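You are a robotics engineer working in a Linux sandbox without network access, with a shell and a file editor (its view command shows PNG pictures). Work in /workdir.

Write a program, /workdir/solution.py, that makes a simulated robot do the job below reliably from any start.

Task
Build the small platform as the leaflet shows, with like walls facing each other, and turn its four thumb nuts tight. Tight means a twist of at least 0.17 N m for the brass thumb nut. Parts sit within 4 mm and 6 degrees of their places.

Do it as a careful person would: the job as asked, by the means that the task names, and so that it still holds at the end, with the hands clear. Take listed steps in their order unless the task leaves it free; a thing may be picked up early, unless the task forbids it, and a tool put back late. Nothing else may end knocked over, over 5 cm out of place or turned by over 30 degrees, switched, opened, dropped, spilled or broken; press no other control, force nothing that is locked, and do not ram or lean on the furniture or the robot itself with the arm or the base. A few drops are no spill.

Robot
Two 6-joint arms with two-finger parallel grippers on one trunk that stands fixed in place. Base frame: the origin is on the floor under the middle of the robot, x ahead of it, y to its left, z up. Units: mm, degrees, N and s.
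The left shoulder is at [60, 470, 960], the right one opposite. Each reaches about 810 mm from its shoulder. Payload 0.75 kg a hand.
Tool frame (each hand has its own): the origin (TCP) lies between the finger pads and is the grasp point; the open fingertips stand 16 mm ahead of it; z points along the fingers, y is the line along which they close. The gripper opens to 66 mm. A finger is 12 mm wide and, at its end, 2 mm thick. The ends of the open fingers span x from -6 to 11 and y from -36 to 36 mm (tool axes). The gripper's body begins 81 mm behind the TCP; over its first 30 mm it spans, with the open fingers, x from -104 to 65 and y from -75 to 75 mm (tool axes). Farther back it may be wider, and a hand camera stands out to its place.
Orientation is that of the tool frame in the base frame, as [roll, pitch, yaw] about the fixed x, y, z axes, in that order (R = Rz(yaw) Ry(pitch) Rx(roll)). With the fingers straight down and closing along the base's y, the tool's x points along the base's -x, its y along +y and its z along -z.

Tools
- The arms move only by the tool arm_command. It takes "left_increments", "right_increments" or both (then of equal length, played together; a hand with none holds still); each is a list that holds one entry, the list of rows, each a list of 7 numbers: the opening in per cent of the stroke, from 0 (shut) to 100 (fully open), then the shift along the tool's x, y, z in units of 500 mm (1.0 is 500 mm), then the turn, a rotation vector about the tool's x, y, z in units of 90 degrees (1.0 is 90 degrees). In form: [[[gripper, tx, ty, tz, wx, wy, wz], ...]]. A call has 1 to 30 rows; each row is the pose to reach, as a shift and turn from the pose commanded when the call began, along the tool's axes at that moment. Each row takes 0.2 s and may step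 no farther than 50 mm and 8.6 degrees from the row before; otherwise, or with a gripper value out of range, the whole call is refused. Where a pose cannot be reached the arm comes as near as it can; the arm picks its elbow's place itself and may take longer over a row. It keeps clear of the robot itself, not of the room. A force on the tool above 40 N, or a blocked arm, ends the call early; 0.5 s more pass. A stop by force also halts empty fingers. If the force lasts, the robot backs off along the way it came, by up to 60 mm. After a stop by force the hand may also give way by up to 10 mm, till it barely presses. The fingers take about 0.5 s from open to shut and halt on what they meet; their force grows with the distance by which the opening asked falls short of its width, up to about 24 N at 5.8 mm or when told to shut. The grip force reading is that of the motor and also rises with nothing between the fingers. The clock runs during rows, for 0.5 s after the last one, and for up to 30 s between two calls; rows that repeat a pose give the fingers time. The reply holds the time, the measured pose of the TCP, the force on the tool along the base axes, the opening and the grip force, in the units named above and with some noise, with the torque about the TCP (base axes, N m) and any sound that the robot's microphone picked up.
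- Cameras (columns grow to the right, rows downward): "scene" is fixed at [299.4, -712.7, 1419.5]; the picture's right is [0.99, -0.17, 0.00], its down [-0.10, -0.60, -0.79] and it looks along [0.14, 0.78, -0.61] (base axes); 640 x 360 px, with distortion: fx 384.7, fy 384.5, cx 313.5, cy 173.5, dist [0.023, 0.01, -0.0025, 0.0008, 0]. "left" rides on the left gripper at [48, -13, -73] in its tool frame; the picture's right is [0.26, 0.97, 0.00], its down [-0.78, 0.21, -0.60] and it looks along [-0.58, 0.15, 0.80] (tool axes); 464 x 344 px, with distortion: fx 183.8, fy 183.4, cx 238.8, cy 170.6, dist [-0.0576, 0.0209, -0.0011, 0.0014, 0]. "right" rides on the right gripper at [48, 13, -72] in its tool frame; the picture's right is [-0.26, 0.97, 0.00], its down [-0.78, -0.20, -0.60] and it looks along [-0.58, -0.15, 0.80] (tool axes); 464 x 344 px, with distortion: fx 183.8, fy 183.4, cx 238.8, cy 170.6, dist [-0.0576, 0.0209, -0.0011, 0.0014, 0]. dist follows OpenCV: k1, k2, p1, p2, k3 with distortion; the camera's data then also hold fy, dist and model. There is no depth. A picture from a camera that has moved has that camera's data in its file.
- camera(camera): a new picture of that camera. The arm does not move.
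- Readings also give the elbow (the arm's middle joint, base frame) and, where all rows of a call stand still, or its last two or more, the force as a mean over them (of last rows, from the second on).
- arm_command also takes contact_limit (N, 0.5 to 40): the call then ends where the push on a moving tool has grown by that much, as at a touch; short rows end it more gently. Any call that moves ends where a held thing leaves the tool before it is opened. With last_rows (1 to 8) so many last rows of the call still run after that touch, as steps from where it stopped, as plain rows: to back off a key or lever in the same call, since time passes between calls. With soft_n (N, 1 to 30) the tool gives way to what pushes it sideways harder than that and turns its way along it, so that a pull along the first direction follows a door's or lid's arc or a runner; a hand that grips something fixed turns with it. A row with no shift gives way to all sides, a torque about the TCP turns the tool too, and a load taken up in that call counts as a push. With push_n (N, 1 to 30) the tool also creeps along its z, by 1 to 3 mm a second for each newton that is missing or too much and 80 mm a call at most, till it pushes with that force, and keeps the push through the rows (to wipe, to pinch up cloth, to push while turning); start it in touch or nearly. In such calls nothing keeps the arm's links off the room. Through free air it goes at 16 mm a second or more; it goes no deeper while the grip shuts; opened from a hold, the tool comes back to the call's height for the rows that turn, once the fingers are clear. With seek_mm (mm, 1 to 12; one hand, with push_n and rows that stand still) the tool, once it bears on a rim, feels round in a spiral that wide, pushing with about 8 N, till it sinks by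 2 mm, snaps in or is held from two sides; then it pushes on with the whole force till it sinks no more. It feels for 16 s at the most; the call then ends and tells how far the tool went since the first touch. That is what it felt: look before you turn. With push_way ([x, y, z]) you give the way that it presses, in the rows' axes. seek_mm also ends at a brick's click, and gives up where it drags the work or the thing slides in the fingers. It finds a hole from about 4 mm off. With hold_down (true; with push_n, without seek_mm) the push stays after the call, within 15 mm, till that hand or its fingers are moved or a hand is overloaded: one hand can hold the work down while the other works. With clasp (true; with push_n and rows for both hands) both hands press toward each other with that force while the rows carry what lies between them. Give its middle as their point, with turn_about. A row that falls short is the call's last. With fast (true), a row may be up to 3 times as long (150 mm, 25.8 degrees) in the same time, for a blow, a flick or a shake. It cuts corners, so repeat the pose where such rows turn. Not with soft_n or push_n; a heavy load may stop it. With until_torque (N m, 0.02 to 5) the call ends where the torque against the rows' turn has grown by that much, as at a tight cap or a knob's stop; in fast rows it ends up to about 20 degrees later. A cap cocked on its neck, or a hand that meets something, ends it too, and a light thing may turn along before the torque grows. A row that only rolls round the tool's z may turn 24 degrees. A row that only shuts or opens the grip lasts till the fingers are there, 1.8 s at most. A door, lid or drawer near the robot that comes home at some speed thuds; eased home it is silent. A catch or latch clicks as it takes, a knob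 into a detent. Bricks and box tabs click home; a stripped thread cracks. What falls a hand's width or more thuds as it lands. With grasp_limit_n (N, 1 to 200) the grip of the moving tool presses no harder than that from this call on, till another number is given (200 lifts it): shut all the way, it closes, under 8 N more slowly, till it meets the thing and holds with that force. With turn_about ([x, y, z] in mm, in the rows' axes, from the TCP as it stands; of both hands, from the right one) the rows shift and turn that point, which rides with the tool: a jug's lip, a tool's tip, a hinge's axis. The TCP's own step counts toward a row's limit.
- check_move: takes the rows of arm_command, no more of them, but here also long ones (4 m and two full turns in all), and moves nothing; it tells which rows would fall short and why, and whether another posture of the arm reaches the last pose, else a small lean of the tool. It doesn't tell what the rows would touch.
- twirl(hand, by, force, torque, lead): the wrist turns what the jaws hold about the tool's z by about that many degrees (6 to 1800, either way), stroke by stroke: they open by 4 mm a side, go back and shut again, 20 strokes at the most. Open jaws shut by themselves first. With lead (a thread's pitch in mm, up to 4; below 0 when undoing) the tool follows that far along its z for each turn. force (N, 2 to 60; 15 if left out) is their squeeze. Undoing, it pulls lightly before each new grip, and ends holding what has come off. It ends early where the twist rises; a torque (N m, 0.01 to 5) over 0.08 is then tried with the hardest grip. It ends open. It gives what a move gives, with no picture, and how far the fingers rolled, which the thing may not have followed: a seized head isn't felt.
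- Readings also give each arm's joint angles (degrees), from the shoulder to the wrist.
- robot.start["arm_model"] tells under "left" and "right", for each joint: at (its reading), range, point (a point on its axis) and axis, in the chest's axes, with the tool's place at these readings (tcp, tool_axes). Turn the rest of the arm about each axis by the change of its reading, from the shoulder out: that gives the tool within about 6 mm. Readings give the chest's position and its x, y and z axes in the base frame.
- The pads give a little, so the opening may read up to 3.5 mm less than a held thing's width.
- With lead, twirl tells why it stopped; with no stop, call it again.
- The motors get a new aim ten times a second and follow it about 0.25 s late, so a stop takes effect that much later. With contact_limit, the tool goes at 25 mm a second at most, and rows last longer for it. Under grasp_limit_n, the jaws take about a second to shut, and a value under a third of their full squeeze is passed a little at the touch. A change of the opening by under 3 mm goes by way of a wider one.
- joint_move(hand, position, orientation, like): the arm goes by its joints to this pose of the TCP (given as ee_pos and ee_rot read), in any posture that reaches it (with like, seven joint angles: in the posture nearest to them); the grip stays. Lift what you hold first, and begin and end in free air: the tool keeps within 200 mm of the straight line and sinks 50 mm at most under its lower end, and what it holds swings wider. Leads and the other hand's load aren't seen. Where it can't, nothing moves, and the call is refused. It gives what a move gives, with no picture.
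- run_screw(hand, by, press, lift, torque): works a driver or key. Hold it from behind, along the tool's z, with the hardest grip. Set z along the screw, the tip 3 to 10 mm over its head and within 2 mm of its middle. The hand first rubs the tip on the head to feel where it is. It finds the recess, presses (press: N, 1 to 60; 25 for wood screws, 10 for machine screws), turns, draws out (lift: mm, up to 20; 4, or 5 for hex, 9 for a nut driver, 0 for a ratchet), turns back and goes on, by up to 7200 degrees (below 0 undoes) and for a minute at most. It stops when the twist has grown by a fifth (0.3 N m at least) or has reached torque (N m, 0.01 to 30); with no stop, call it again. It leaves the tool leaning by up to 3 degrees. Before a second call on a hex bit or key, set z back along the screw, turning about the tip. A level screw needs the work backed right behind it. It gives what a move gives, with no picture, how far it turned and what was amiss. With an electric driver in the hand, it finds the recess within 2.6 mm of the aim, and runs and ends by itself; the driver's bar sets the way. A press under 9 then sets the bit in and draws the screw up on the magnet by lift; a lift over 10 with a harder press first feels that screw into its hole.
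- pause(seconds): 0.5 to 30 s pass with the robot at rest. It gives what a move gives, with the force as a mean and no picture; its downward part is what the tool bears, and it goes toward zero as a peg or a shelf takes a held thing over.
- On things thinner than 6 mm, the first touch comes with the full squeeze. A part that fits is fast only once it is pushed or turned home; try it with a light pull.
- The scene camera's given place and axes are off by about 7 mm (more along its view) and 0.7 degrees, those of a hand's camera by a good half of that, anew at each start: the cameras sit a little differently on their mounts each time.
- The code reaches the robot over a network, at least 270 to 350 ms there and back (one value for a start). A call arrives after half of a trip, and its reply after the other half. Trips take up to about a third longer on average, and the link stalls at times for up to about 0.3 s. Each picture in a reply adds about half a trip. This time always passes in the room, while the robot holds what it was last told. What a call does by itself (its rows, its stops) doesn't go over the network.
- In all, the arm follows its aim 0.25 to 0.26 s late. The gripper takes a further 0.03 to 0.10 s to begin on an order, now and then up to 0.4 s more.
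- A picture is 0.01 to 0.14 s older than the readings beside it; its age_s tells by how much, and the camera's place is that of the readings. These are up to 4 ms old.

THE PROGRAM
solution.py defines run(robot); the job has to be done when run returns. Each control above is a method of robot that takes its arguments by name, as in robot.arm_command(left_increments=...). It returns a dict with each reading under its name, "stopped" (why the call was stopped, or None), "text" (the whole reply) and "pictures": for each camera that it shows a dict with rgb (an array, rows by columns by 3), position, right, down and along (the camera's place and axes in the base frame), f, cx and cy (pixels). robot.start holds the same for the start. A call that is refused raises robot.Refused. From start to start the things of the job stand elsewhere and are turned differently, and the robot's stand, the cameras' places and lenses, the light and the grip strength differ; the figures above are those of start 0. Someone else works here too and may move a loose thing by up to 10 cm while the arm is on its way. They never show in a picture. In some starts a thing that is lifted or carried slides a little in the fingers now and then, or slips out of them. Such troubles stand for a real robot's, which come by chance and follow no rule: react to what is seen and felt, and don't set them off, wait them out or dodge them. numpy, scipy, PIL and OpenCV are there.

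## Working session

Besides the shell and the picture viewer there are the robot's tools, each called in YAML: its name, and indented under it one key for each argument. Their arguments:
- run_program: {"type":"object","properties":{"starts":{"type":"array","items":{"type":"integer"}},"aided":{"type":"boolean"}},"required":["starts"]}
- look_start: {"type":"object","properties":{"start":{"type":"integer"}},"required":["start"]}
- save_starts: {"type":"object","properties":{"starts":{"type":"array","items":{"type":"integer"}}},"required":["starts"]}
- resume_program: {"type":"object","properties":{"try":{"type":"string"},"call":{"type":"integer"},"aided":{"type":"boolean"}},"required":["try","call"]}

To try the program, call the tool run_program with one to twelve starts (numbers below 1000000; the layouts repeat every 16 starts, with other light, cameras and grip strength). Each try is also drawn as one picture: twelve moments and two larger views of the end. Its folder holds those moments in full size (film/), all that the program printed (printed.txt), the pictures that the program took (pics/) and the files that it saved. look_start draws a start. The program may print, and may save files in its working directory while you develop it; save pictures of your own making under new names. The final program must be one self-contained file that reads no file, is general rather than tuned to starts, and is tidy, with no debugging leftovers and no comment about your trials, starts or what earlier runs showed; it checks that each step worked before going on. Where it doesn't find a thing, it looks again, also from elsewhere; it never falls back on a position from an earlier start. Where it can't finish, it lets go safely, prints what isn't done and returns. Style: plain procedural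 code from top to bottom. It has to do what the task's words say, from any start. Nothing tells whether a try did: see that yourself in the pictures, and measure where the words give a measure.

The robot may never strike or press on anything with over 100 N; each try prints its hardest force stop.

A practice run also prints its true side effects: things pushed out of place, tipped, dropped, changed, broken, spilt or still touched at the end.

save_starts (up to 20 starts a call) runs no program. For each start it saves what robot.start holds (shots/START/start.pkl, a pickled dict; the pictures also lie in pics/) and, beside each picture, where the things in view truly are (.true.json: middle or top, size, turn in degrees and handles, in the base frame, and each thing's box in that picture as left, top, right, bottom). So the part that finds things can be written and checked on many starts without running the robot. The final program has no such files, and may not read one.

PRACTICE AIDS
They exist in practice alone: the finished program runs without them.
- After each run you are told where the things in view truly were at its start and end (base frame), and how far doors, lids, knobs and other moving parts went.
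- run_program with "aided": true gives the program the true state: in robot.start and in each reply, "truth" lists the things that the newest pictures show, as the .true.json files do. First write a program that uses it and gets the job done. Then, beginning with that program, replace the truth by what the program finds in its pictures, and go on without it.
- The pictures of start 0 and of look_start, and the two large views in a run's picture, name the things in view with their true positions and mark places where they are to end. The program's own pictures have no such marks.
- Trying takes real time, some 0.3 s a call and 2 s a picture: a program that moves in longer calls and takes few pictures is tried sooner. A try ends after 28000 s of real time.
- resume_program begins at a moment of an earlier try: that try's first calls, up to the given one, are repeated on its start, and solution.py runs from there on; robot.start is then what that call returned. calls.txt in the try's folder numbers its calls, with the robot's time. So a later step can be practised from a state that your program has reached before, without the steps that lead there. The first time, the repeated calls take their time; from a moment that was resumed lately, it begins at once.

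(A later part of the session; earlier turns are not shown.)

```bash
cd /workdir && cat src/p8_plan.py src/p9_job.py
```

```text
# ---------------------------------------------------------------- which part goes where, by which arm

TRACK_MARGIN = 22.0
MOST_SHIFTS, MOST_PULLS = 6, 8


def free_seats(world, kind, seats=None):
    taken = [part["seat"][:2, 3] for part in seated(world, kind)]
    return [seat for seat in seats or SEATS[kind] if all(np.linalg.norm(seat[:2, 3] - place) > 5 for place in taken)]


def in_the_way(part, track):
    return any(distance_in_plan(apply(part["T"], box_corners(part)), ghost).min() < TRACK_MARGIN for ghost in track)


def match(world, parts, seats, track=()):
    """Pairs parts with seats, easiest first. Each pair names the arms that serve its seat and, if one of them
    can also pick the part up, how."""
    if not (parts and seats):
        return []
    ends = [[ways_to_seat(world, arm, parts[0], seat) for arm in world["arms"]] for seat in seats]
    table = []
    for part in parts:
        picks = [{} if in_the_way(part, track) else ways_to_pick(world, arm, part) for arm in world["arms"]]
        table.append([])
        for seat_ends in ends:
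            users = [arm for arm, end in zip(world["arms"], seat_ends) if end]
            remoteness = min([np.linalg.norm(middle_of(part) - arm["shoulder"]) for arm in users] + [2000])
            options = [{"cost": IMPOSSIBLE + (remoteness / 200) ** 2, "arm": None}]
            for arm, start, end in zip(world["arms"], picks, seat_ends):
                options += [{"cost": start[n][0] + 2 * end[n][0], "arm": arm, "from": start[n][1], "grasp": n,
                             "seat": inverse(world["base"]["T"]) @ end[n][1]} for n in start if n in end]
            table[-1].append(dict(min(options, key=lambda option: option["cost"]), part=part, users=users))
    rows, columns = linear_sum_assignment([[pair["cost"] for pair in row] for row in table])
    return sorted((table[row][column] for row, column in zip(rows, columns)), key=lambda pair: pair["cost"])


def free_spots(world, part, users, track):
    """Poses in which a part could stand, on the table or, a panel, in the rack; and how ill each suits the users."""
    others = all_but(world, part) + list(track)
    if part["kind"] == "panel":
        spots = np.array([rack["T"] @ slot for rack in of_kind(world, "rack") for slot in RACK_SLOTS])
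        rooms = [distance_in_plan(spots[:, :3, 3], thing) for thing in others if thing["kind"] != "rack"]
    else:
        points = GRID[::5, 35:-35:5].reshape(-1, 3)
        spots = np.array([flat(*point[:2], heading_to(nearest_of(users, point), point)) for point in points])
        near, far = (np.interp(points[:, 1], GRID[0, :, 1], world[edge]) for edge in ("near edge", "far edge"))
        rooms = [distance_in_plan(points, thing) for thing in others] + [points[:, 0] - near, far - points[:, 0]]
        rooms = np.subtract(rooms, part["size"][0])
    room, moved = np.min(rooms, 0), np.linalg.norm(spots[:, :2, 3] - middle_of(part)[:2], axis=1)
    reach = np.min([np.linalg.norm(spots[:, :2, 3] - arm["shoulder"][:2], axis=1) for arm in users], 0)
    costs = np.maximum(abs(reach - 430) - 110, 0) / 8 + 4 * ramp(room, 73, 28) + moved / 200
    usable = (room > 28) & ((moved > 30) | toppled(part))
    return spots[usable], costs[usable]


def ways_to_leave(world, arm, part, spot, numbers):
    """Grasp, cost and pose for each way to stand a part on a spot or, if it has toppled, to lay it there so that it
    can be stood up next."""
    found = [(number, cost, T) for number, (cost, T) in ways(world, arm, part, spot, numbers, 25).items()]
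    for yaw in range(30, 360, 60) if toppled(part) and not found else ():
        lying = spot @ flat(0, 0, yaw * DEG, 0) @ on_its_side(part["kind"])
        if ways(world, arm, part, spot, ways(world, arm, part, lying, range(len(GRASPS[part["kind"]])), 35), 25):
            found += [(number, cost + 30, T) for number, (cost, T) in ways(world, arm, part, lying, numbers, 25).items()]
    return found


def plan_shift(world, part, users, track):
    """A way to put a part where one of the users has it within easy reach; None if there is none."""
    spots, costs = free_spots(world, part, users, track)
    options = []
    for arm in world["arms"]:
        picks = ways_to_pick(world, arm, part)
        span = np.linalg.norm(spots[:, :2, 3] - arm["shoulder"][:2], axis=1)
        limit = max([WRIST_REACH - 10 + HAND * abs(GRASPS[part["kind"]][n]["T"][0, 2]) for n in picks] + [0])
        usable = np.flatnonzero(span < limit)
        ranked = usable[np.argsort((costs + 5 * ramp(span, 560, 760))[usable])]
        for k in np.r_[ranked[:8], ranked[8:120:16]]:
            options += [(costs[k] + picks[n][0] + cost, arm, picks[n][1], n, T)
                        for n, cost, T in ways_to_leave(world, arm, part, spots[k], picks)]
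    return min(options, key=lambda option: option[0])[1:] if options else None


def shift_one(world, pairs, track=()):
    """Brings the part of one of these pairs nearer to an arm that serves its seat; tells whether it did."""
    for pair in pairs:
        part = pair["part"]
        plan = part.get("shifts", 0) < MOST_SHIFTS and plan_shift(world, part, pair["users"] or world["arms"], track)
        if plan:
            arm, start, number, end = plan
            part["shifts"] = part.get("shifts", 0) + 1
            pick(world, arm, part, start, number)
            put_down(world, arm, end)
            return True
    return False


def hindrances(world, track):
    """Pairs whose part lies in the base's track, or could not be seated from where it is once the platform stands
    at the track's end."""
    here = world["base"]["T"]
    put_base(world, track[-1]["T"])
    pairs = match(world, loose(world, "post"), free_seats(world, "post"), track[1:])
    world["things"].append(new_thing("platform", track[-1]["T"]))
    pairs += match(world, loose(world, "nut"), free_seats(world, "nut"), track[1:])
    world["things"].pop()
    put_base(world, here)
    return [pair for pair in pairs if not pair["arm"]]


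# ---------------------------------------------------------------- drawing the base within reach
# Places on the table are complex numbers here.

TRAIL = 76.0  # the base's friction resists turning as if it all acted this far from the middle


def in_plan(points):
    return points[..., 0] + 1j * points[..., 1]


def wrist_places(world, kind, seats):
    """Arm, cost and place of the wrist, relative to the base, for each way to bring a part over one of these seats.
    Panels and plate must be seated with the grasp by which they are picked up."""
    grasps = [(arm, number) for arm in world["arms"] for number in range(len(GRASPS[kind]))]
    if kind in ("panel", "plate"):
        picks = [{(arm["name"], n) for arm in world["arms"] for n in ways_to_pick(world, arm, part)
                  if GRASPS[kind][n]["seats"]} for part in loose(world, kind)]
        grasps = [(arm, n) for arm, n in grasps if all((arm["name"], n) in each for each in picks if each)] or grasps
    return [[(arm, GRASPS[kind][n]["cost"], apply(same @ GRASPS[kind][n]["T"], -Z * HAND) + Z * (ENTRY[kind] + 8))
             for same in alike(kind, seat)[:TURNS_ALIKE[kind]] for arm, n in grasps if GRASPS[kind][n]["seats"]]
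            for seat in seats]


def demands(world):
    """The wrist places for each thing that is still to be done on the base."""
    wanted = [places for kind in ("post", "panel") for places in wrist_places(world, kind, free_seats(world, kind))]
    if loose(world, "plate"):
        wanted += 2 * [sum(wrist_places(world, "plate", [SEATS["plate"][pair] for pair in white_pairs(world)]), [])]
    rods = free_seats(world, "nut") + [nut["seat"] for nut in seated(world, "nut") if "twist" not in nut]
    return wanted + [[(arm, 0, seat[:3, 3] + Z * (FINGERTIP + HAND)) for arm in world["arms"]] for seat in rods]


def footing(world, centres, yaws):
    """How far the base's feet, which are under its rods, stand from the table's edge."""
    feet = np.multiply.outer(in_plan(CORNERS * ROD_AT), np.exp(1j * yaws)) + centres
    return np.min(feet.real - np.interp(feet.imag, GRID[0, :, 1], world["near edge"]), 0)


def awkwardness(world, wanted, centres, yaws):
    """How near the table's edge the base would be at each of these places, and how much the hands would have to tilt
    and stretch."""
    total = np.interp(footing(world, centres, yaws), [0, 8, 15, 22, 30], [300, 30, 6, 1, 0])
    turns = np.exp(1j * yaws)
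    for places in wanted:
        costs = []
        for arm, cost, wrist in places:
            away = centres + in_plan(wrist) * turns - in_plan(arm["shoulder"])
            span = np.hypot(abs(away), TABLE + wrist[2] - arm["shoulder"][2])
            costs.append(cost + np.interp(span, [560, 588, WRIST_REACH, 1400], [0, 1, 12, 112]))
        total = total + np.min(costs, 0)
    return total


def white_pairs(world):
    """Which of the two pairs of facing sides may take the white walls."""
    for panel in seated(world, "panel"):
        return [int((abs(panel["seat"][0, 3]) > 30) == (panel["colour"] == "white"))]
    return [0, 1]


def trail(base, corner, legs):
    """Step by step, the rod's places and the base's places and turns while the rod is led along two legs."""
    yaw = np.full(legs.shape[1], yaw_of(base["T"]))
    rod = in_plan(base["T"][:3, 3]) + corner * np.exp(1j * yaw)
    rods, yaws = [rod], [yaw]
    for step in np.repeat(legs / 8, 8, axis=0):
        lever = corner * np.exp(1j * yaws[-1])
        yaws.append(yaws[-1] + (lever.conj() * step).imag / (abs(corner) ** 2 + TRAIL ** 2))
        rods.append(rods[-1] + step)
    return np.array(rods), np.array(rods) - corner * np.exp(1j * np.array(yaws)), np.array(yaws)


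def pull_costs(world, wanted, movable, corner, legs):
    rods, centres, yaws = trail(world["base"], corner, legs)
    pushed = np.sum(np.maximum(-(np.diff(rods, axis=0).conj() * (rods - centres)[1:]).real, 0), 0) / abs(corner)
    doubt = 2 * DEG + 0.08 * np.sum(abs(np.diff(yaws, axis=0)), 0) + pushed * 0.1 * DEG
    costs = np.mean([awkwardness(world, wanted, rods[-1] - corner * np.exp(1j * yaw), yaw)
                     for yaw in (yaws[-1] - doubt, yaws[-1] + doubt)], 0)
    span = np.min([abs(rods - in_plan(arm["shoulder"])).max(0) for arm in world["arms"]], 0)
    costs += abs(legs).sum(0) / 150 + pushed / 30 + 2 * ramp(span, 580, 680) + 1000 * (span > 700)
    for thing in world["things"]:
        if thing["seat"] is None and thing is not world["base"]:
            outline = np.unique(np.round(in_plan(apply(thing["T"], surface_points(thing, 25)))))
            local = (outline - centres[..., None]) * np.exp(-1j * yaws)[..., None]
            room = np.maximum(abs(local.real), abs(local.imag)).min(2) - SIZE["base"][0]
            if any(thing is other for other in movable):
                costs += 1.5 * (room.min(0) < TRACK_MARGIN)
            else:
                costs += 3 * ramp(room[1:].min(0), 35, 5) + 1000 * (room.min(0) < min(room[0, 0] - 1, 6))
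    corners = centres[..., None] + in_plan(CORNERS * SIZE["base"]) * np.exp(1j * yaws)[..., None]
    inside = footing(world, centres, yaws)
    behind = (corners.real - np.interp(corners.imag, GRID[0, :, 1], world["far edge"])).max(2)
    return costs + 1000 * ((inside.min(0) < min(inside[0, 0] - 1, 18)) | (behind.max(0) > max(behind[0, 0] + 3, -20)))


def plan_pull(world):
    """The rod's way and the base's track for the best pull on a rod; no way if none is worth the trouble."""
    base, wanted, chance = world["base"], demands(world), np.random.default_rng(0)
    movable = [part for part in loose(world, "post") + loose(world, "nut")
               if part.get("shifts", 0) < MOST_SHIFTS and any(ways_to_pick(world, arm, part) for arm in world["arms"])]
    least = awkwardness(world, wanted, in_plan(base["T"][:3, 3]), yaw_of(base["T"])) - (5 if world["pulls"] else 2.5)
    log("awkward", round(least, 1))
    way, track = [], [new_thing("base", base["T"])]
    for corner in in_plan(CORNERS * ROD_AT) if least > 0 and world["pulls"] < MOST_PULLS else []:
        legs = np.zeros((2, 40))
        for spread in (90, 40, 20, 10, 5):
            scatter = in_plan(chance.normal(size=(2, 1200, 2))) * chance.uniform(0, 1.5 * spread, 1200)
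            legs = np.hstack([legs, np.repeat(legs, 30, axis=1) + scatter])
            costs = pull_costs(world, wanted, movable, corner, legs)
            legs = legs[:, np.argsort(costs)[:40]]
        if costs.min() < least:
            rods, centres, yaws = (values[:, 0] for values in trail(base, corner, legs[:, :1]))
            least, way = costs.min(), [np.array([rod.real, rod.imag, TABLE + ROD_TOP - 5]) for rod in rods[::8]]
            track = [new_thing("base", flat(centre.real, centre.imag, yaw)) for centre, yaw in zip(centres, yaws)]
    if way: log("pull plan", round(least, 1), np.array(way)[:, :2].round().tolist(), P(track[-1]["T"]))
    return way, track


def pull(world, way, goal):
    """Takes a rod by its tip and draws the base along."""
    def span(arm, point):
        return np.linalg.norm(point - arm["shoulder"])

    arm = min(world["arms"], key=lambda each: max(span(each, point) for point in way))
    farthest = max(way, key=lambda point: span(arm, point))
    poses = [shifted(hand_on(arm, farthest, [3, 0, 12]), point - farthest) for point in way]
    rod = apply(inverse(world["base"]["T"]), way[0])
    arm["opening"] = 44
    world["pulls"] += 1
    travel(world, arm, raised(arm, poses[0], 45))
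    sight_base(world, take_shot(arm))
    poses[0] = shifted(poses[0], apply(world["base"]["T"], rod) - way[0])
    move(arm, shifted(poses[0], Z * 3), 6)
    nudge_to(arm, poses[0], 1.5)
    open_to(arm, 0)
    log("pull", arm["name"], round(lean_of(poses[0]) / DEG), "gap", arm["gap"])
    for T in poses[1:]:
        if arm["gap"] < 1:
            raise Trouble("the rod is not between the fingers")
        move(arm, T, 6)
        log("  leg", miss(arm, T), arm["gap"], arm["force"])
    put_base(world, shifted(goal, miss(arm, poses[-1]) * [1, 1, 0]))
    open_to(arm, 44)
    move(arm, raised(arm, tool_at(arm), 45), 10)
    locate_base(world, arm)


# ---------------------------------------------------------------- turning the nuts

TIGHT, WELL_TIGHT = 0.17, 0.23
ROLL_LIMIT = 158 * DEG


def roll_and_feel(arm, angle):
    """Rolls the hand clockwise, seen from above, and returns the torque against it."""
    roll_by(arm, angle)
    return -arm["torque"] @ forward(arm["shoulder"], arm["q"])[:3, 2]


def grip_nut(arm, nut, roll, ahead):
    """Rolls the open hand back and shuts it on the nut, that far ahead of the roll axis; returns the nut's height
    over the plate."""
    roll_by(arm, roll - arm["aim"][5])
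    shot = take_shot(arm)
    search([shot], nut, [Z * 0], lattice((4, 4, 1), 1), [])
    support = refine([shot], nut, [1.5, 1.5, 1.5, 0, 0, 0], (2, 1.2, 0.8), [])
    height = nut["T"][2, 3] - TABLE - PLATE_TOP
    log("  nut", round(support, 2), nut["T"][:3, 3], true_place(nut), round(lean_of(tool_at(arm)) / DEG, 1))
    if support < 0.5:
        snap(shot, [nut], [])
        raise Trouble("the nut is not where it was")
    nut["seat"] = flat(*nut["seat"][:2, 3], z=np.clip(PLATE_TOP + height, PLATE_TOP, THREAD_TOP))
    tips = np.r_[nut["T"][:2, 3], TABLE + PLATE_TOP + np.clip(height + 2, 4.5, 8)]
    nudge_to(arm, hand_on(arm, tips, [ahead, 0, FINGERTIP], roll + arm["offsets"][5]), 1.6)
    open_to(arm, 0)
    if arm["gap"] < 20:
        raise Trouble("the nut is not between the fingers")
    return height


def run_down(arm, nut, drag):
    """Spins the nut down in long strokes, the last ones by steps, until it bears on the plate."""
    for _ in range(16):
        if grip_nut(arm, nut, -ROLL_LIMIT, 1) > 2.6:
            twist = roll_and_feel(arm, ROLL_LIMIT - arm["aim"][5]) - drag
            log("  spin", round(twist, 2), arm["gap"], arm["force"])
        else:
            twist = 0
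            while twist < 0.11 and arm["aim"][5] < ROLL_LIMIT - 10 * DEG:
                twist = roll_and_feel(arm, 17 * DEG) - drag
                log("  step", round(twist, 2), arm["gap"], arm["force"])
        open_to(arm, 36)
        if twist >= 0.11:
            return
    raise Trouble("a nut does not run down")


def tighten(world, nut):
    """Runs a nut down and tightens it in short strokes, in which the fingers stay on it even when they slip."""
    arm = nearest_free_arm(world, nut["T"][:3, 3])
    over = hand_on(arm, middle_of(nut), [1, 0, 12])
    arm["opening"] = 44
    travel(world, arm, raised(arm, over, 45))
    sight_base(world, take_shot(arm))
    drag = np.mean([roll_and_feel(arm, 6 * DEG) for _ in range(8)])
    log("tighten", arm["name"], "drag", drag)
    move(arm, hand_on(arm, middle_of(nut), [1, 0, 13], tool_roll(arm)), 6)
    run_down(arm, nut, drag)
    peaks = []
    while sum(peak > WELL_TIGHT for peak in peaks) < 2 and sum(peak > 0.14 for peak in peaks) < 7 and len(peaks) < 30:
        height = grip_nut(arm, nut, (-20 + 11 * len(peaks) % 30) * DEG, 3)
        twists = [roll_and_feel(arm, 5 * DEG) - drag for _ in range(7)]
        log("  twists", np.array(twists), arm["gap"], arm["force"])
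        peaks.append(np.mean(sorted(twists)[-2:]))
        open_to(arm, 36)
    move(arm, raised(arm, tool_at(arm), 50), 10)
    if height > 2.5 or sorted(peaks)[-2] < TIGHT + 0.01:
        raise Trouble("a nut does not come tight")
    nut["seat"], nut["twist"] = flat(*nut["seat"][:2, 3], z=PLATE_TOP), sorted(peaks)[-2]
    locate_base(world, arm)


def tool_roll(arm):
    return arm["q"][5] + arm["offsets"][5]


# ---------------------------------------------------------------- the job

STEPS = [("post", None), ("panel", "white"), ("panel", "black"), ("plate", None), ("nut", None)]


def open_seats(world, kind, colour):
    """The seats that a step has yet to fill. The plate's windows line up along the white walls, so these go to the
    pair of sides that suits the plate."""
    if kind not in ("panel", "plate"):
        return free_seats(world, kind)
    places, T = wrist_places(world, "plate", SEATS["plate"]), world["base"]["T"]
    white = min(white_pairs(world), key=lambda each: awkwardness(world, [places[each]], in_plan(T[:3, 3]), yaw_of(T)))
    pair = white if colour == "white" else 1 - white
    return free_seats(world, kind, [SEATS["plate"][white]] if kind == "plate" else SEATS["panel"][2 * pair:2 * pair + 2])


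def advance(world):
    """Does the next piece of work: clears the base's way, draws the base, seats a part or tightens a nut."""
    steps = [(kind, colour) for kind, colour in STEPS if open_seats(world, kind, colour)]
    way, track = plan_pull(world)
    if shift_one(world, hindrances(world, track), track):
        return
    if way:
        pull(world, way, track[-1]["T"])
    elif steps:
        kind, colour = steps[0]
        parts = [part for part in loose(world, kind) if part.get("colour") == colour]
        pairs = match(world, parts, open_seats(world, kind, colour))
        log("plan", kind, [round(pair["cost"], 1) for pair in pairs])
        if pairs and pairs[0]["arm"]:
            pick(world, pairs[0]["arm"], pairs[0]["part"], pairs[0]["from"], pairs[0]["grasp"])
            seat_part(world, pairs[0]["arm"], pairs[0]["seat"])
        elif not shift_one(world, pairs):
            raise Trouble(f"no {kind} is to be had for the next step")
    else:
        tighten(world, next(nut for nut in seated(world, "nut") if "twist" not in nut))


# ---------------------------------------------------------------- after a setback

def resting_place(world, arm):
    """Where the held part came from or, if the hand cannot set it back there, another free spot."""
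    part = arm["held"]
    spots, costs = free_spots(world, part, [arm], [])
    for place in [part["home"]] + [T for spot in spots[np.argsort(costs)[:12]] for T in alike(part["kind"], spot)]:
        tool = holding(arm, place, 2)
        if (reachable(arm, tool) and reachable(arm, shifted(tool, Z * 30))
                and hand_room(world, arm, tool, arm["gap"], obstacles(world, part)) > 0):
            return place
    return part["home"]


def free_hands(world):
    """Sets down what a hand still holds, if need be by touch alone, and takes both hands clear."""
    for arm in sorted(world["arms"], key=lambda each: tool_at(each)[2, 3]):
        with suppress(Trouble):
            if has_hold(arm):
                put_down(world, arm, resting_place(world, arm))
        with suppress(Trouble):
            if has_hold(arm):
                tool = holding(arm, resting_place(world, arm))
                travel(world, arm, raised(arm, tool, 50))
                lower(arm, tool)
                let_go(arm)
        if arm["held"]:
            arm["held"]["T"], arm["held"] = arm["held"]["home"], None
        open_to(arm, arm["opening"] or arm["gap"] + 14)
        park(world, arm)


def follow_rack(world, shots):
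    """Seeks the rack farther afield, by the panels that are left in it."""
    for rack in of_kind(world, "rack"):
        panels = [panel for panel in loose(world, "panel") if distance_in_plan(middle_of(panel), rack) == 0]
        edges = [moved_edges(panel["edges"], inverse(rack["T"]) @ panel["T"]) for panel in panels]
        group = new_thing("rack", rack["T"], edges=np.vstack(edges + [EDGES["rack"][:0]]))
        if pin_down(shots, group, 130, 45 * DEG, all_but(world, rack, *panels)) > FAIR_FIT:
            for thing in panels + [rack]:
                thing["T"] = thing["home"] = group["T"] @ inverse(rack["T"]) @ thing["T"]


def is_there(world, shots, part):
    """Seeks a loose part in the seat it was bound for, where it was last seen and where it was picked up."""
    places = [part["T"], part.get("home", part["T"])]
    if "bound for" in part:
        seat = part.pop("bound for")
        if sits_in(world, shots, part, seat):
            return True
        places.append(part["T"])
    support = best_pose(world, shots, part, places, 12, 12)
    log("again", part["kind"], round(support, 2), P(part["T"]), true_place(part))
    if support < FAIR_FIT:
        part["T"] = places[1]
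    return support > FAIR_FIT


def look_again(world):
    """Checks where everything is, and seeks what is no longer there."""
    shots = locate_base(world, nearest_free_arm(world, world["base"]["T"][:3, 3]))
    for arm in world["arms"]:
        shots += look_over(world, arm, OVERVIEW)
    gone = [part for kind in SEATS for part in loose(world, kind) if not is_there(world, shots, part)]
    world["things"] = all_but(world, *[part for part in gone if part["kind"] != "panel"])
    if any(part["kind"] == "panel" for part in gone):
        follow_rack(world, shots)
    known = list(world["things"])
    take_stock(world, shots)
    for nut in [thing for thing in all_but(world, *known) if thing["kind"] == "nut"]:
        examine(world, nut)


# ---------------------------------------------------------------- from start to end

def undone(world):
    """How many things of each sort are still to do."""
    counts = {f"{kind}s to set": count - len(seated(world, kind))
              for kind, count in (("post", 4), ("panel", 4), ("plate", 1), ("nut", 4))}
    counts["nuts to tighten"] = 4 - sum("twist" in nut for nut in seated(world, "nut"))
    return {what: count for what, count in counts.items() if count}


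def run(robot):
    work(robot, {"arms": [], "things": [], "surveyed": False})


def work(robot, world):
    setbacks = []
    while undone(world) and setbacks.count(undone(world)) < 5:
        try:
            free_hands(world)
            if not world["surveyed"]:
                survey(world, robot)
            elif setbacks:
                look_again(world)
            while undone(world):
                checkpoint(world, "go")
                advance(world)
        except Trouble as trouble:
            log("TROUBLE", trouble)
            print(f"Setback: {trouble}.")
            setbacks.append(undone(world))
    with suppress(Trouble):
        free_hands(world)
    if undone(world):
        print("Not done:", ", ".join(f"{what}: {count}" for what, count in undone(world).items()))
    else:
        print("Done. Twist on the nuts, N m:", ", ".join(f"{nut['twist']:.2f}" for nut in seated(world, "nut")))
```

```bash
cd /workdir && cat src/p3_vision.py src/p4_finding.py
```

```text
# ---------------------------------------------------------------- edge models
# A model is a table of edge points: place, direction, the normals of the two faces that meet there,
# and, for the outline of a round bar, its signed radius (the place is then on the axis).

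def straight_edge(a, b, face1, face2, count, radius=0.0, trim=0.0):
    a, b = np.array(a, float), np.array(b, float)
    along = trim + (1 - 2 * trim) * (np.arange(count)[:, None] + 0.5) / count
    return np.hstack([a + along * (b - a), np.tile(np.r_[unit(b - a), face1, face2, radius], (count, 1))])


def round_bar(a, b, radius, count):
    return np.vstack([straight_edge(a, b, Z, Z, count, side * radius) for side in (1, -1)])


def round_edge(centre, radius, count, face, outer=False, undercut=0.0):
    angles = np.arange(count) * 2 * np.pi / count
    out, faces = np.c_[np.cos(angles), np.sin(angles), np.zeros(count)], np.tile(face, (count, 1))
    sides = unit(out - undercut * Z) if outer else faces
    return np.hstack([centre + radius * out, np.cross(Z, out), sides, faces, np.zeros((count, 1))])


def square_edge(centre, half_x, half_y, counts, face, outer=False):
    corners = centre + CORNERS * [half_x, half_y, 0]
    return np.vstack([straight_edge(corners[k], corners[(k + 1) % 4], out if outer else face, face, counts[k % 2])
                      for k, out in enumerate([Y, -X, -Y, X])])


def block_edges(kind, counts):
    half_x, half_y, height = SIZE[kind]
    uprights = [straight_edge(c * [half_x, half_y, 0], c * [half_x, half_y, 0] + Z * height, c * X, c * Y, counts[2])
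                for c in CORNERS]
    return np.vstack([square_edge(Z * height, half_x, half_y, counts, Z, True),
                      square_edge(Z * 0, half_x, half_y, counts, -Z, True)] + uprights)


def moved_edges(edges, T):
    return np.hstack([apply(T, edges[:, :3]), (edges[:, 3:12].reshape(-1, 3) @ T[:3, :3].T).reshape(-1, 9), edges[:, 12:]])


def fourfold(parts):
    return np.vstack([moved_edges(np.vstack(parts), flat(0, 0, k * 90 * DEG, 0)) for k in range(4)])


def post_edges():
    half, slot, floor = 12.4, 3.5, 6.5
    side = [straight_edge([half, half, 0], [half, half, 100], X, Y, 16)]
    side += [straight_edge([half, s * slot, 0], [half, s * slot, 100], X, X, 8) for s in (1, -1)]
    for z, face in ((0, -Z), (100, Z)):
        side.append(straight_edge([floor, -slot, z], [floor, slot, z], face, face, 1))
        for s in (1, -1):
            side.append(straight_edge([half, s * slot, z], [half, s * half, z], X, face, 3, trim=0.1))
            side.append(straight_edge([half, s * slot, z], [floor, s * slot, z], face, face, 1))
    return np.vstack([fourfold(side), round_edge(Z * 100, 3.6, 8, Z), round_edge(Z * 0, 3.6, 8, -Z)])


def finger_edges(gap):
    edges = []
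    for s in (1, -1):
        far_tip, near_tip, far_root, back_tip, back_root = (np.array(
            [[-1.96, 0, 15.9], [8.06, 0, 15.9], [-26.88, 6.98, -55], [8.06, 2.34, 15.9], [17.1, 20.6, -27.5]])
            + Y * gap / 2) * [1, s, 1]
        edges += [straight_edge(far_tip, far_root, -s * Y, -s * Y, 24, trim=0.03),
                  straight_edge(far_tip, near_tip, -s * Y, -s * Y, 4, trim=0.15),
                  straight_edge(back_tip, back_root, X, X, 16, trim=0.05)]
    return np.vstack(edges)


ROD = np.array([ROD_AT, ROD_AT, 0])
EDGES = {
    "base": np.vstack([block_edges("base", (24, 24, 1)),
                       fourfold([square_edge(ROD + Z * BASE_TOP, 13.4, 13.4, (3, 3), Z),
                                 round_bar(ROD + Z * 16, ROD + Z * 110, 3, 14),
                                 round_bar(ROD + Z * 112, ROD + Z * 126, 3, 6)])]),
    "post": post_edges(),
    "panel": block_edges("panel", (24, 4, 16)),
    "plate": np.vstack([block_edges("plate", (24, 24, 1)), fourfold([round_edge(ROD + Z * 6, 4.3, 10, Z)])]
                       + [square_edge(np.array([0, y, 6]), 20, 12, (7, 5), Z) for y in (26, -26)]),
    "nut": np.vstack([round_edge(Z * 16, 12.1, 24, Z, True), round_edge(Z * 16, 3.35, 10, Z),
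                      round_bar(Z * 4.6, Z * 16, 12.1, 4), round_edge(Z * 4.6, 12.1, 24, -Z, True),
                      round_edge(Z * 0, 9, 18, -Z, True, 0.8), round_edge(Z * 0, 3.35, 10, -Z)]),
}
# The hand's camera sees a held panel edge-on, and only its top corners show how deep it sits.
HELD_EDGES = dict(EDGES, panel=np.vstack(
    [block_edges("panel", (24, 4, 12))]
    + [straight_edge([x, -2.5, 95], [x, 2.5, 95], Z, X * np.sign(x), 8, trim=0.1) for x in (60, -60)]
    + [straight_edge([x, y, 95], [x * 0.6, y, 95], Z, Y * np.sign(y), 6) for x in (60, -60) for y in (2.5, -2.5)]
    + [straight_edge([x, y, 95], [x, y, 75], X * np.sign(x), Y * np.sign(y), 4) for x in (60, -60) for y in (2.5, -2.5)]))
RACK_SLOTS = [pose(np.eye(3), [0, y, 8]) for y in (-60, -20, 20, 60)]
EDGES["rack"] = np.vstack([square_edge(slot[:3, 3] + Z * 95, 60, 2.5, (16, 1), Z) for slot in RACK_SLOTS]
                          + [straight_edge(slot[:3, 3] + [x, 0, 65], slot[:3, 3] + [x, 0, 95], Z, Z, 6)
                             for slot in RACK_SLOTS for x in (60, -60)])
# A finger as two convex pieces, with y counted from its pad.
FINGER_PIECES = [
    np.array([[-2, 0, 16], [8, 0, 16], [-2, 2.4, 16], [8, 2.4, 16],
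              [-23, 5.8, -43], [20.3, 5.8, -43], [-23, 27, -43], [20.3, 27, -43]]),
    np.array([[x, y, z] for x, z in ((-23, -42), (20, -40), (26, -45), (29, -52), (26, -62), (24, -85), (-24, -85),
                                     (-28, -58)) for y in (6, 33)])]


def new_thing(kind, T, **more):
    return {"kind": kind, "T": T, "edges": EDGES.get(kind), "size": SIZE.get(kind), "seat": None, **more}


def upside_down(kind):
    return pose(turn(Y, np.pi), Z * SIZE[kind][2])


def on_its_side(kind):
    """The pose of a part that lies with its top towards -x."""
    return pose(turn(Y, -90 * DEG), [SIZE[kind][2] / 2, 0, SIZE[kind][0]])


def middle_of(thing):
    return apply(thing["T"], Z * thing["size"][2] / 2)


def box_corners(thing):
    floor = CORNERS * thing["size"]
    return np.vstack([floor, floor + Z * thing["size"][2]])


# ---------------------------------------------------------------- pictures

def to_pixels(shot, points):
    """Pixels of points given in the camera's frame."""
    side = np.hypot(points[..., 0], points[..., 1])
    depth = np.maximum(points[..., 2], side / 3 + 1e-6)
    x, y = points[..., 0] / depth, points[..., 1] / depth
    k1, k2, p1, p2, k3 = shot["dist"]
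    r = x * x + y * y
    gain = 1 + r * (k1 + r * (k2 + r * k3))
    bent = np.stack([x * gain + 2 * p1 * x * y + p2 * (r + 2 * x * x),
                     y * gain + p1 * (r + 2 * y * y) + 2 * p2 * x * y], -1)
    return bent * shot["focal"] + shot["centre"]


def project(shot, points):
    return to_pixels(shot, apply(inverse(shot["T"]), points))


def sample(image, pixels, *layers):
    """The image's values at the nearest pixels; beyond its border, the border's."""
    cols = np.clip(np.rint(pixels[..., 0]), 0, image.shape[1] - 1).astype(np.intp)
    rows = np.clip(np.rint(pixels[..., 1]), 0, image.shape[0] - 1).astype(np.intp)
    return image[(rows, cols) + layers]


def place_shot(shot):
    """Sets a picture's camera pose from its arm's calibration."""
    shot["fingers"]["T"] = tool_at(shot["arm"], shot["q"])
    shot["T"] = shot["fingers"]["T"] @ shot["arm"]["mount"]


def mask_fingers(shot):
    """Notes which pixels show the room and not the hand's own fingers."""
    free = np.zeros(shot["rgb"].shape[:2], np.uint8)
    free[1:-25, 1:-1] = 1
    for side in (1, -1):
        for piece in FINGER_PIECES:
            corners = apply(inverse(shot["arm"]["mount"]), (piece + Y * shot["gap"] / 2) * [1, side, 1])
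            points = np.linspace(corners[:, None], corners[None], 12).reshape(-1, 3)
            pixels = to_pixels(shot, points[points[:, 2] > 0.5 * np.hypot(points[:, 0], points[:, 1])])
            if len(pixels) > 2:
                cv2.fillConvexPoly(free, cv2.convexHull(np.rint(pixels).astype(np.int32)), 0)
    shot["free"] = cv2.erode(free, np.ones((5, 5), np.uint8)) > 0


def ramp(value, low, high):
    return np.clip((value - low) / (high - low), 0, 1)


def colour_maps(rgb):
    """How much each pixel looks like each material, from -1 (the wooden table) to 1."""
    red, green, blue = np.log(cv2.GaussianBlur(rgb.astype(np.float32), (0, 0), 0.7) + 4).transpose(2, 0, 1)
    warmth, yellow = red - blue, green - blue
    lit = ramp(green, 3.2, 3.6)
    plate = ramp(red - green, 0.6, 0.9)
    wood = ramp(warmth, 0.25, 0.5) * (1 - plate) * lit
    usual = np.median(yellow[wood > 0.9]) if np.sum(wood > 0.9) > 500 else 0.55
    maps = {"grey": (1 - wood - plate) * lit - wood, "red": 2 * plate - 1,
            "brass": 2 * ramp(yellow - usual, 0.15, 0.35) * (1 - plate) - 1,
            "dull": 2 * np.maximum(ramp(yellow / usual, 0.85, 0.55), 1 - lit) - 1}
    return {name: np.float16(values) for name, values in maps.items()}


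def edge_maps(channels):
    """For eight directions, how clear an edge running that way lies at or next to each pixel."""
    dx, dy = (cv2.Sobel(channels, -1, *order) / 8 for order in ((1, 0), (0, 1)))
    xx, xy, yy = (np.sum(a * b, 2) / (channels[..., 0] + 0.08) ** 2 for a, b in ((dx, dx), (dx, dy), (dy, dy)))
    maps = []
    for angle in np.arange(8) * np.pi / 8:
        across = xx * np.sin(angle) ** 2 - xy * np.sin(2 * angle) + yy * np.cos(angle) ** 2
        clear = (across / (xx + yy + 1e-9)) ** 3 * across / (across + 0.12 ** 2)
        maps.append(cv2.GaussianBlur(np.uint8(255 * np.clip(clear, 0, 1)), (0, 0), 0.8))
    return np.stack(maps, -1)


def new_shot(arm, picture):
    rgb = np.asarray(picture["rgb"])
    light = (rgb.astype(np.float32) / 128) ** 2.2  # blur is even in linear light, so edges are located there
    channels = light @ np.array([[0.33, 1.5, 0], [0.34, -1.5, 1.5], [0.33, 0, -1.5]], np.float32)
    channels = cv2.GaussianBlur(channels, (0, 0), 0.6)
    shot = {"arm": arm, "q": arm["q"].copy(), "gap": arm["gap"], "rgb": rgb, "dist": np.array(picture["dist"]),
            "focal": np.array([picture["f"], picture["fy"]]), "centre": np.array([picture["cx"], picture["cy"]]),
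            "channels": channels, "edge maps": edge_maps(channels), "colours": colour_maps(rgb),
            "fingers": new_thing("fingers", None, edges=finger_edges(arm["gap"]))}
    place_shot(shot)
    mask_fingers(shot)
    return shot


def take_shot(arm):
    return new_shot(arm, arm["robot"].camera(camera=arm["name"])["pictures"][arm["name"]])


# ---------------------------------------------------------------- fitting models to pictures

def hidden(eye, points, things):
    """Which points lie behind or inside one of the things, seen from the eye."""
    result = np.zeros(len(points), bool)
    for thing in things:
        R = thing["T"][:3, :3]
        half = np.array(thing["size"]) * ([0.75, 0.75, 0.5] if thing["kind"] == "nut" else [1, 1, 0.5]) - 0.7
        start, way = (eye - middle_of(thing)) @ R, (points - eye) @ R + 1e-9
        a, b = (-half - start) / way, (half - start) / way
        enter, leave = np.minimum(a, b).max(1), np.maximum(a, b).min(1)
        result |= (enter < leave) & (enter < 1) & (leave > 0)
    return result


def seen_edges(shot, thing, others):
    """Places and directions, in the thing's frame, of its edge points that the picture should show."""
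    edges, eye = thing["edges"], shot["T"][:3, 3]
    view, way, radius = apply(inverse(thing["T"]), eye) - edges[:, :3], edges[:, 3:6], edges[:, 12:]
    across = view - way * np.sum(view * way, 1, keepdims=True)
    near = np.minimum(abs(radius) / (np.linalg.norm(across, axis=1, keepdims=True) + 1e-6), 1)
    across, view = unit(across), unit(view)
    points = edges[:, :3] + radius * np.sqrt(1 - near ** 2) * np.cross(way, across) + abs(radius) * near * across
    facing = np.maximum(np.sum(view * edges[:, 6:9], 1), np.sum(view * edges[:, 9:12], 1))
    keep = np.where(radius[:, 0] != 0, near[:, 0] < 0.7, facing > 0.06)
    placed = apply(thing["T"], points)
    if thing is not shot["fingers"]:
        keep &= sample(shot["free"], project(shot, placed))
    if keep.any():
        keep[keep] = ~hidden(eye, placed[keep], others)
    return points[keep], way[keep]


def edges_across(shot, pixels, along, width):
    """Offsets and strengths of the picture's edges on short lines across the model's edges."""
    normals = along[:, ::-1] * [1, -1]
    offsets = np.arange(-int(5 * width) - 4, int(5 * width) + 5) * 0.5
    lines = pixels[:, None] + offsets[None, :, None] * normals[:, None]
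    profile = sum(cv2.remap(shot["channels"], (lines + k * along[:, None]).astype(np.float32), None,
                            cv2.INTER_CUBIC, borderMode=cv2.BORDER_REPLICATE) for k in (-1, 0, 1)) / 3
    slope = np.linalg.norm(profile[:, 2:] - profile[:, :-2], axis=2)
    before, here, after = slope[:, :-2], slope[:, 1:-1], slope[:, 2:]
    found = offsets[2:-2] + np.clip(0.25 * (after - before) / np.maximum(2 * here - before - after, 1e-6), -0.25, 0.25)
    contrast = here / (profile[:, 2:-2, 0] + 0.08)
    strength = contrast ** 2 / (contrast ** 2 + 0.1 ** 2) * np.sqrt(np.minimum(contrast / 0.5, 1))
    return normals, found, strength * ((here >= before) & (here > after))


def fit(pairs, place, spread, widths, others):
    """Adjusts parameters until the models' edges lie on the pictures' edges.

    pairs lists (shot, thing); place(x) sets their poses from the parameters, which are expected within
    spread of zero; widths are the search widths in pixels, round by round. Returns for each pair how many
    edge points found support and how many were in view.
    """
    def relative(u):
        place(u * spread)
        return np.array([(inverse(shot["T"]) @ thing["T"])[:3].ravel() for shot, thing in pairs])

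    u = np.zeros(len(spread))
    for width in widths:
        nudged = np.array([relative(u + step) for step in np.eye(len(u)) * 1e-3])
        now = relative(u)
        slopes, found, strength, owner = [], [], [], []
        for k, (shot, thing) in enumerate(pairs):
            points, ways = seen_edges(shot, thing, others)
            if not len(points):
                continue
            M = now[k].reshape(3, 4)
            seen = apply(M, points)
            pixels = to_pixels(shot, seen)
            along = unit(to_pixels(shot, seen + 0.1 * ways @ M[:, :3].T) - pixels)
            normals, offsets, strengths = edges_across(shot, pixels, along, width)
            pull = np.sum((to_pixels(shot, seen[:, None] + 0.01 * np.eye(3)) - pixels[:, None]) * normals[:, None], 2)
            lever = (pull[:, :, None] * np.c_[points, np.ones(len(points))][:, None]).reshape(-1, 12)
            slopes.append(lever @ (nudged[:, k] - now[k]).T * 1e5)
            found.append(offsets)
            strength.append(strengths)
            owner += [k] * len(points)
        if not owner:
            return np.zeros((len(pairs), 2))
        J, found, strength, change = np.vstack(slopes), np.vstack(found), np.vstack(strength), np.zeros(len(u))
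        for _ in range(6):
            weights = strength * np.exp(-0.5 * ((found - (J @ change)[:, None]) / width) ** 2)
            total = weights.sum(1)
            support = total / (total + 0.25)
            weighted = J.T * (support / (4 * width ** 2))
            change = np.linalg.solve(weighted @ J + np.eye(len(u)),
                                     weighted @ ((weights * found).sum(1) / (total + 1e-9)) - u)
        u += change
    place(u * spread)
    return np.c_[np.bincount(owner, support * 1.25, len(pairs)), np.bincount(owner, minlength=len(pairs))]


def share(tally):
    """The share of edge points with support; low where hardly any were in view."""
    return tally[:, 0].sum() / max(tally[:, 1].sum(), 20)


def edge_clarity(shot, pixels, along):
    """How clear an edge runs through each of these pixels in its direction, from 0 to 1."""
    directions = np.rint(np.arctan2(along[..., 1], along[..., 0]) * 8 / np.pi).astype(int) % 8
    return sample(shot["edge maps"], pixels, directions) / np.float32(255)


def search(shots, thing, turns, shifts, others):
    """Gives a thing the one of these turns and shifts at which its edges match the pictures best; in doubt, the least."""
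    start, results = thing["T"], []
    reluctance = 0.03 * np.linalg.norm(shifts, axis=1) / (abs(shifts).max() + 1)
    for rotvec in turns:
        thing["T"] = twisted(start, np.r_[0, 0, 0, rotvec], Z * thing["size"][2] / 2)
        total, count = np.zeros(len(shifts)), 15
        for shot in shots:
            points, ways = seen_edges(shot, thing, others)
            stride = 1 + len(points) // 120
            M = inverse(shot["T"]) @ thing["T"]
            seen = apply(M, points[::stride])
            along = to_pixels(shot, seen + 0.1 * ways[::stride] @ M[:3, :3].T) - to_pixels(shot, seen)
            pixels = to_pixels(shot, np.float32(seen + (shifts @ shot["T"][:3, :3])[:, None]))
            free = sample(shot["free"], pixels) | (thing is shot["fingers"])
            total += np.where(free, edge_clarity(shot, pixels, along), 0.15).sum(1)
            count += len(seen)
        scores = total / count - reluctance
        results.append((scores.max(), shifted(thing["T"], shifts[np.argmax(scores)])))
    thing["T"] = max(results, key=lambda result: result[0])[1]


def lattice(reach, step):
    """Points step apart that fill a box with these half sides."""
    axes = [np.arange(-int(half / step), int(half / step) + 1) * step for half in reach]
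    return np.stack(np.meshgrid(*axes, indexing="ij"), -1).reshape(-1, 3)


# ---------------------------------------------------------------- finding things

CELL = 4.0
GRID = np.stack(np.meshgrid(np.arange(150, 900, CELL), np.arange(-660, 660, CELL), TABLE, indexing="ij"), -1)[:, :, 0]


def seen_from_above(shots, cue, heights):
    """A map over the table of how much what stands at these heights shows a cue: a colour, or edges that run
    in a direction."""
    total, weight = 0, 0.02 if isinstance(cue, str) else 2 * len(heights)
    for shot in shots:
        for height in heights:
            seen = np.float32(apply(inverse(shot["T"]), GRID + Z * height))
            pixels = to_pixels(shot, seen)
            nearness = sample(shot["free"], pixels) * 400 ** 2 / np.sum(seen ** 2, 2)
            if isinstance(cue, str):
                total += nearness * sample(shot["colours"][cue], pixels)
            else:
                along = to_pixels(shot, seen + np.float32(cue @ shot["T"][:3, :3])) - pixels
                total += nearness * 10 * edge_clarity(shot, pixels, along)
            weight += nearness
    return total / weight


def likely_places(plan, half_x, half_y, yaws, count):
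    """Scores and poses at which a rectangle stands out best from its surroundings in a map."""
    rim = np.interp(min(half_x, half_y), [12, 16], [10, 24])
    span = int((np.hypot(half_x, half_y) + rim) / CELL)
    cells = lattice((span, span, 0), 1).reshape(2 * span + 1, -1, 3) * CELL
    scores = []
    for yaw in yaws:
        outside = np.max(abs(cells @ turn(Z, yaw))[..., :2] - [half_x, half_y], 2)
        inner, outer = outside < 0, (outside > 2) & (outside < rim)
        scores.append(cv2.filter2D(plan, -1, inner / inner.sum() - outer / outer.sum()))
    best, places = np.max(scores, 0), []
    for _ in range(count):
        cell = np.unravel_index(np.argmax(best), best.shape)
        places.append((best[cell], flat(*GRID[cell][:2], yaws[np.argmax([score[cell] for score in scores])])))
        best[np.linalg.norm(GRID - GRID[cell], axis=2) < min(half_x, half_y) + 12] = -2
    return places


def likely_stripes(shots, half_x, half_y, height, count):
    """Scores and poses at which a rectangle at this height is fullest of edges along its length."""
    places = []
    for yaw in np.arange(0, 180, 15) * DEG:
        places += likely_places(seen_from_above(shots, turn(Z, yaw) @ X, [height]), half_x, half_y, [yaw], count)
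    return sorted(places, key=lambda place: -place[0])[:count]


def nut_poses(T):
    """The ways in which a nut may rest at a place, upright first."""
    return [T, T @ upside_down("nut")] + [T @ flat(0, 0, yaw * DEG, 0) @ on_its_side("nut") for yaw in range(0, 360, 30)]


def hints(shots, kind):
    """Where things of a kind may stand or lie, likeliest first: poses to try, and how far off in mm and degrees
    these may be."""
    if kind == "plate":
        for _, T in likely_places(seen_from_above(shots, "red", [20]), 80, 80, np.arange(0, 90, 3) * DEG, 1):
            yield [T @ flat(0, 0, yaw * DEG, z) for yaw in (0, 90) for z in (SIZE["rest"][2], 0)], 12, 3
    elif kind == "rack":
        for _, T in likely_stripes(shots, 60, 63, 103, 4):
            yield [T], 48, 12
    elif kind == "post":
        for _, T in likely_places(seen_from_above(shots, Z, [15, 40, 65, 90]), 16, 16, [0], 20):
            yield [T], 14, 45
        for _, T in likely_stripes(shots, 50, 16, 25, 40):
            yield [T @ on_its_side(kind)], 14, 12
    else:
        for _, T in likely_places(seen_from_above(shots, "brass", [12]), 11, 11, [0], 12):
            yield nut_poses(T), 6, 15


def refine(shots, thing, spread, widths, others):
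    """Fits a thing's pose, free by spread along and about the room's axes; returns its edges' share of support."""
    start, loose = thing["T"], np.flatnonzero(spread)

    def place(x):
        thing["T"] = twisted(start, np.eye(6)[:, loose] @ x, Z * thing["size"][2] / 2)

    return share(fit([(shot, thing) for shot in shots], place, np.array(spread)[loose], widths, others))


def best_shots(shots, thing, others, count):
    """The pictures that show the most of a thing, and the largest."""
    worth = [len(seen_edges(shot, thing, others)[0]) / np.linalg.norm(shot["T"][:3, 3] - middle_of(thing))
             for shot in shots]
    return [shots[k] for k in np.argsort(worth)[::-1][:count] if worth[k] > 0]


def pin_down(shots, thing, reach, yaw_range, others):
    """Seeks a resting thing near its present pose; returns its edges' share of support."""
    others = [other for other in others if other is not thing]
    shots = best_shots(shots, thing, others, 5)
    if not shots:
        return 0.0
    yaw_step = 2.5 / np.linalg.norm((apply(thing["T"], box_corners(thing)) - middle_of(thing))[:, :2], axis=1).max()
    shifts = lattice((reach, reach, 0), 1.5 if reach < 50 else 3)
    search(shots, thing, lattice((0, 0, yaw_range), yaw_step), shifts, others)
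    return refine(shots, thing, [3, 3, 0, 0, 0, yaw_step * (yaw_range > 0)], (1.5, 1.0, 0.7), others)


# ---------------------------------------------------------------- calibration

def calibrate_mount(arm, shots):
    """Finds the camera's place on the hand from where it sees the fingers."""
    shifts = []
    for shot in shots:
        tool = shot["fingers"]["T"]
        search([shot], shot["fingers"], [Z * 0], lattice((16, 16, 16), 2) @ tool[:3, :3].T, [])
        shifts.append((inverse(tool) @ shot["fingers"]["T"])[:3, 3])
    mount = shifted(arm["mount"], -np.median(shifts, 0))

    def place(twist):
        arm["mount"] = twisted(mount, twist, inverse(mount)[:3, 3])
        for each in shots:
            place_shot(each)

    tally = fit([(shot, shot["fingers"]) for shot in shots], place, np.repeat([5, DEG], 3), (4, 3, 2, 1.2, 0.8), [])
    for shot in shots:
        mask_fingers(shot)
    return share(tally)


def all_unknowns(arms, shots, things):
    """The place function and the spread for a fit of the arms' errors together with things on the table."""
    arm_spread = np.r_[np.array([1.5, 0.5, 0.5, 4, 4, 4, 0.5, 0.5]) * DEG, 6, 6, 3, 1, 1, 1, np.full(3, 0.5 * DEG)]
    before, poses = [dict(arm) for arm in arms], [thing["T"] for thing in things]

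    def place(x):
        of_arms, of_things = np.split(x, [len(arm_spread) * len(arms)])
        for arm, old, v in zip(arms, before, of_arms.reshape(len(arms), -1)):
            arm.update(offsets=old["offsets"] + v[:6], tilt=from_rotvec(np.r_[v[6:8], 0]) @ old["tilt"],
                       shoulder=old["shoulder"] + v[8:11], mount=twisted(old["mount"], v[11:]))
        for thing, T, v in zip(things, poses, of_things.reshape(-1, 3)):
            thing["T"] = twisted(T, np.r_[v[:2], 0, 0, 0, v[2]])
        for shot in shots:
            place_shot(shot)

    return place, np.r_[np.tile(arm_spread, len(arms)), np.tile([30, 30, 10 * DEG], len(things))]


def base_sightings(shots):
    """The pictures that show a grey square of the base's size, each with the square's pose."""
    sightings = []
    for shot in shots:
        plan = seen_from_above([shot], "grey", [BASE_TOP - 3])
        (score, T), = likely_places(plan, 91, 91, np.arange(0, 90, 6) * DEG, 1)
        if score > 1.2:
            sightings.append((shot, T))
    return sightings


def middlemost(poses):
    return min(poses, key=lambda T: sum(np.linalg.norm(T[:3, 3] - other[:3, 3]) for other in poses))


def calibrate_roughly(arms, shots, base):
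    """Sets the arms' errors so that all pictures show the grey square in one place."""
    sightings = base_sightings(shots)
    corners = CORNERS * 60 + Z * (BASE_TOP - 3)
    marks = []
    for shot, T in sightings:
        yaw = yaw_of(base["T"]) + wrap(yaw_of(T) - yaw_of(base["T"]), 90 * DEG)
        marks.append((shot, project(shot, apply(flat(*T[:2, 3], yaw), corners))))
    place, spread = all_unknowns(arms, shots, [base])

    def misses(u):
        place(u * spread)
        return np.concatenate([u] + [(project(shot, apply(base["T"], corners)) - at).ravel() / 4 for shot, at in marks])

    place(spread * least_squares(misses, np.zeros(len(spread)), loss="soft_l1", max_nfev=15).x)


def calibrate_finely(arms, shots, things, others, widths):
    pairs = [(shot, thing) for shot in shots for thing in things if len(seen_edges(shot, thing, others)[0]) > 25]
    fingers = [(shot, shot["fingers"]) for shot in shots]
    return fit(pairs + fingers, *all_unknowns(arms, shots, things), widths, others)[:len(pairs)]
```

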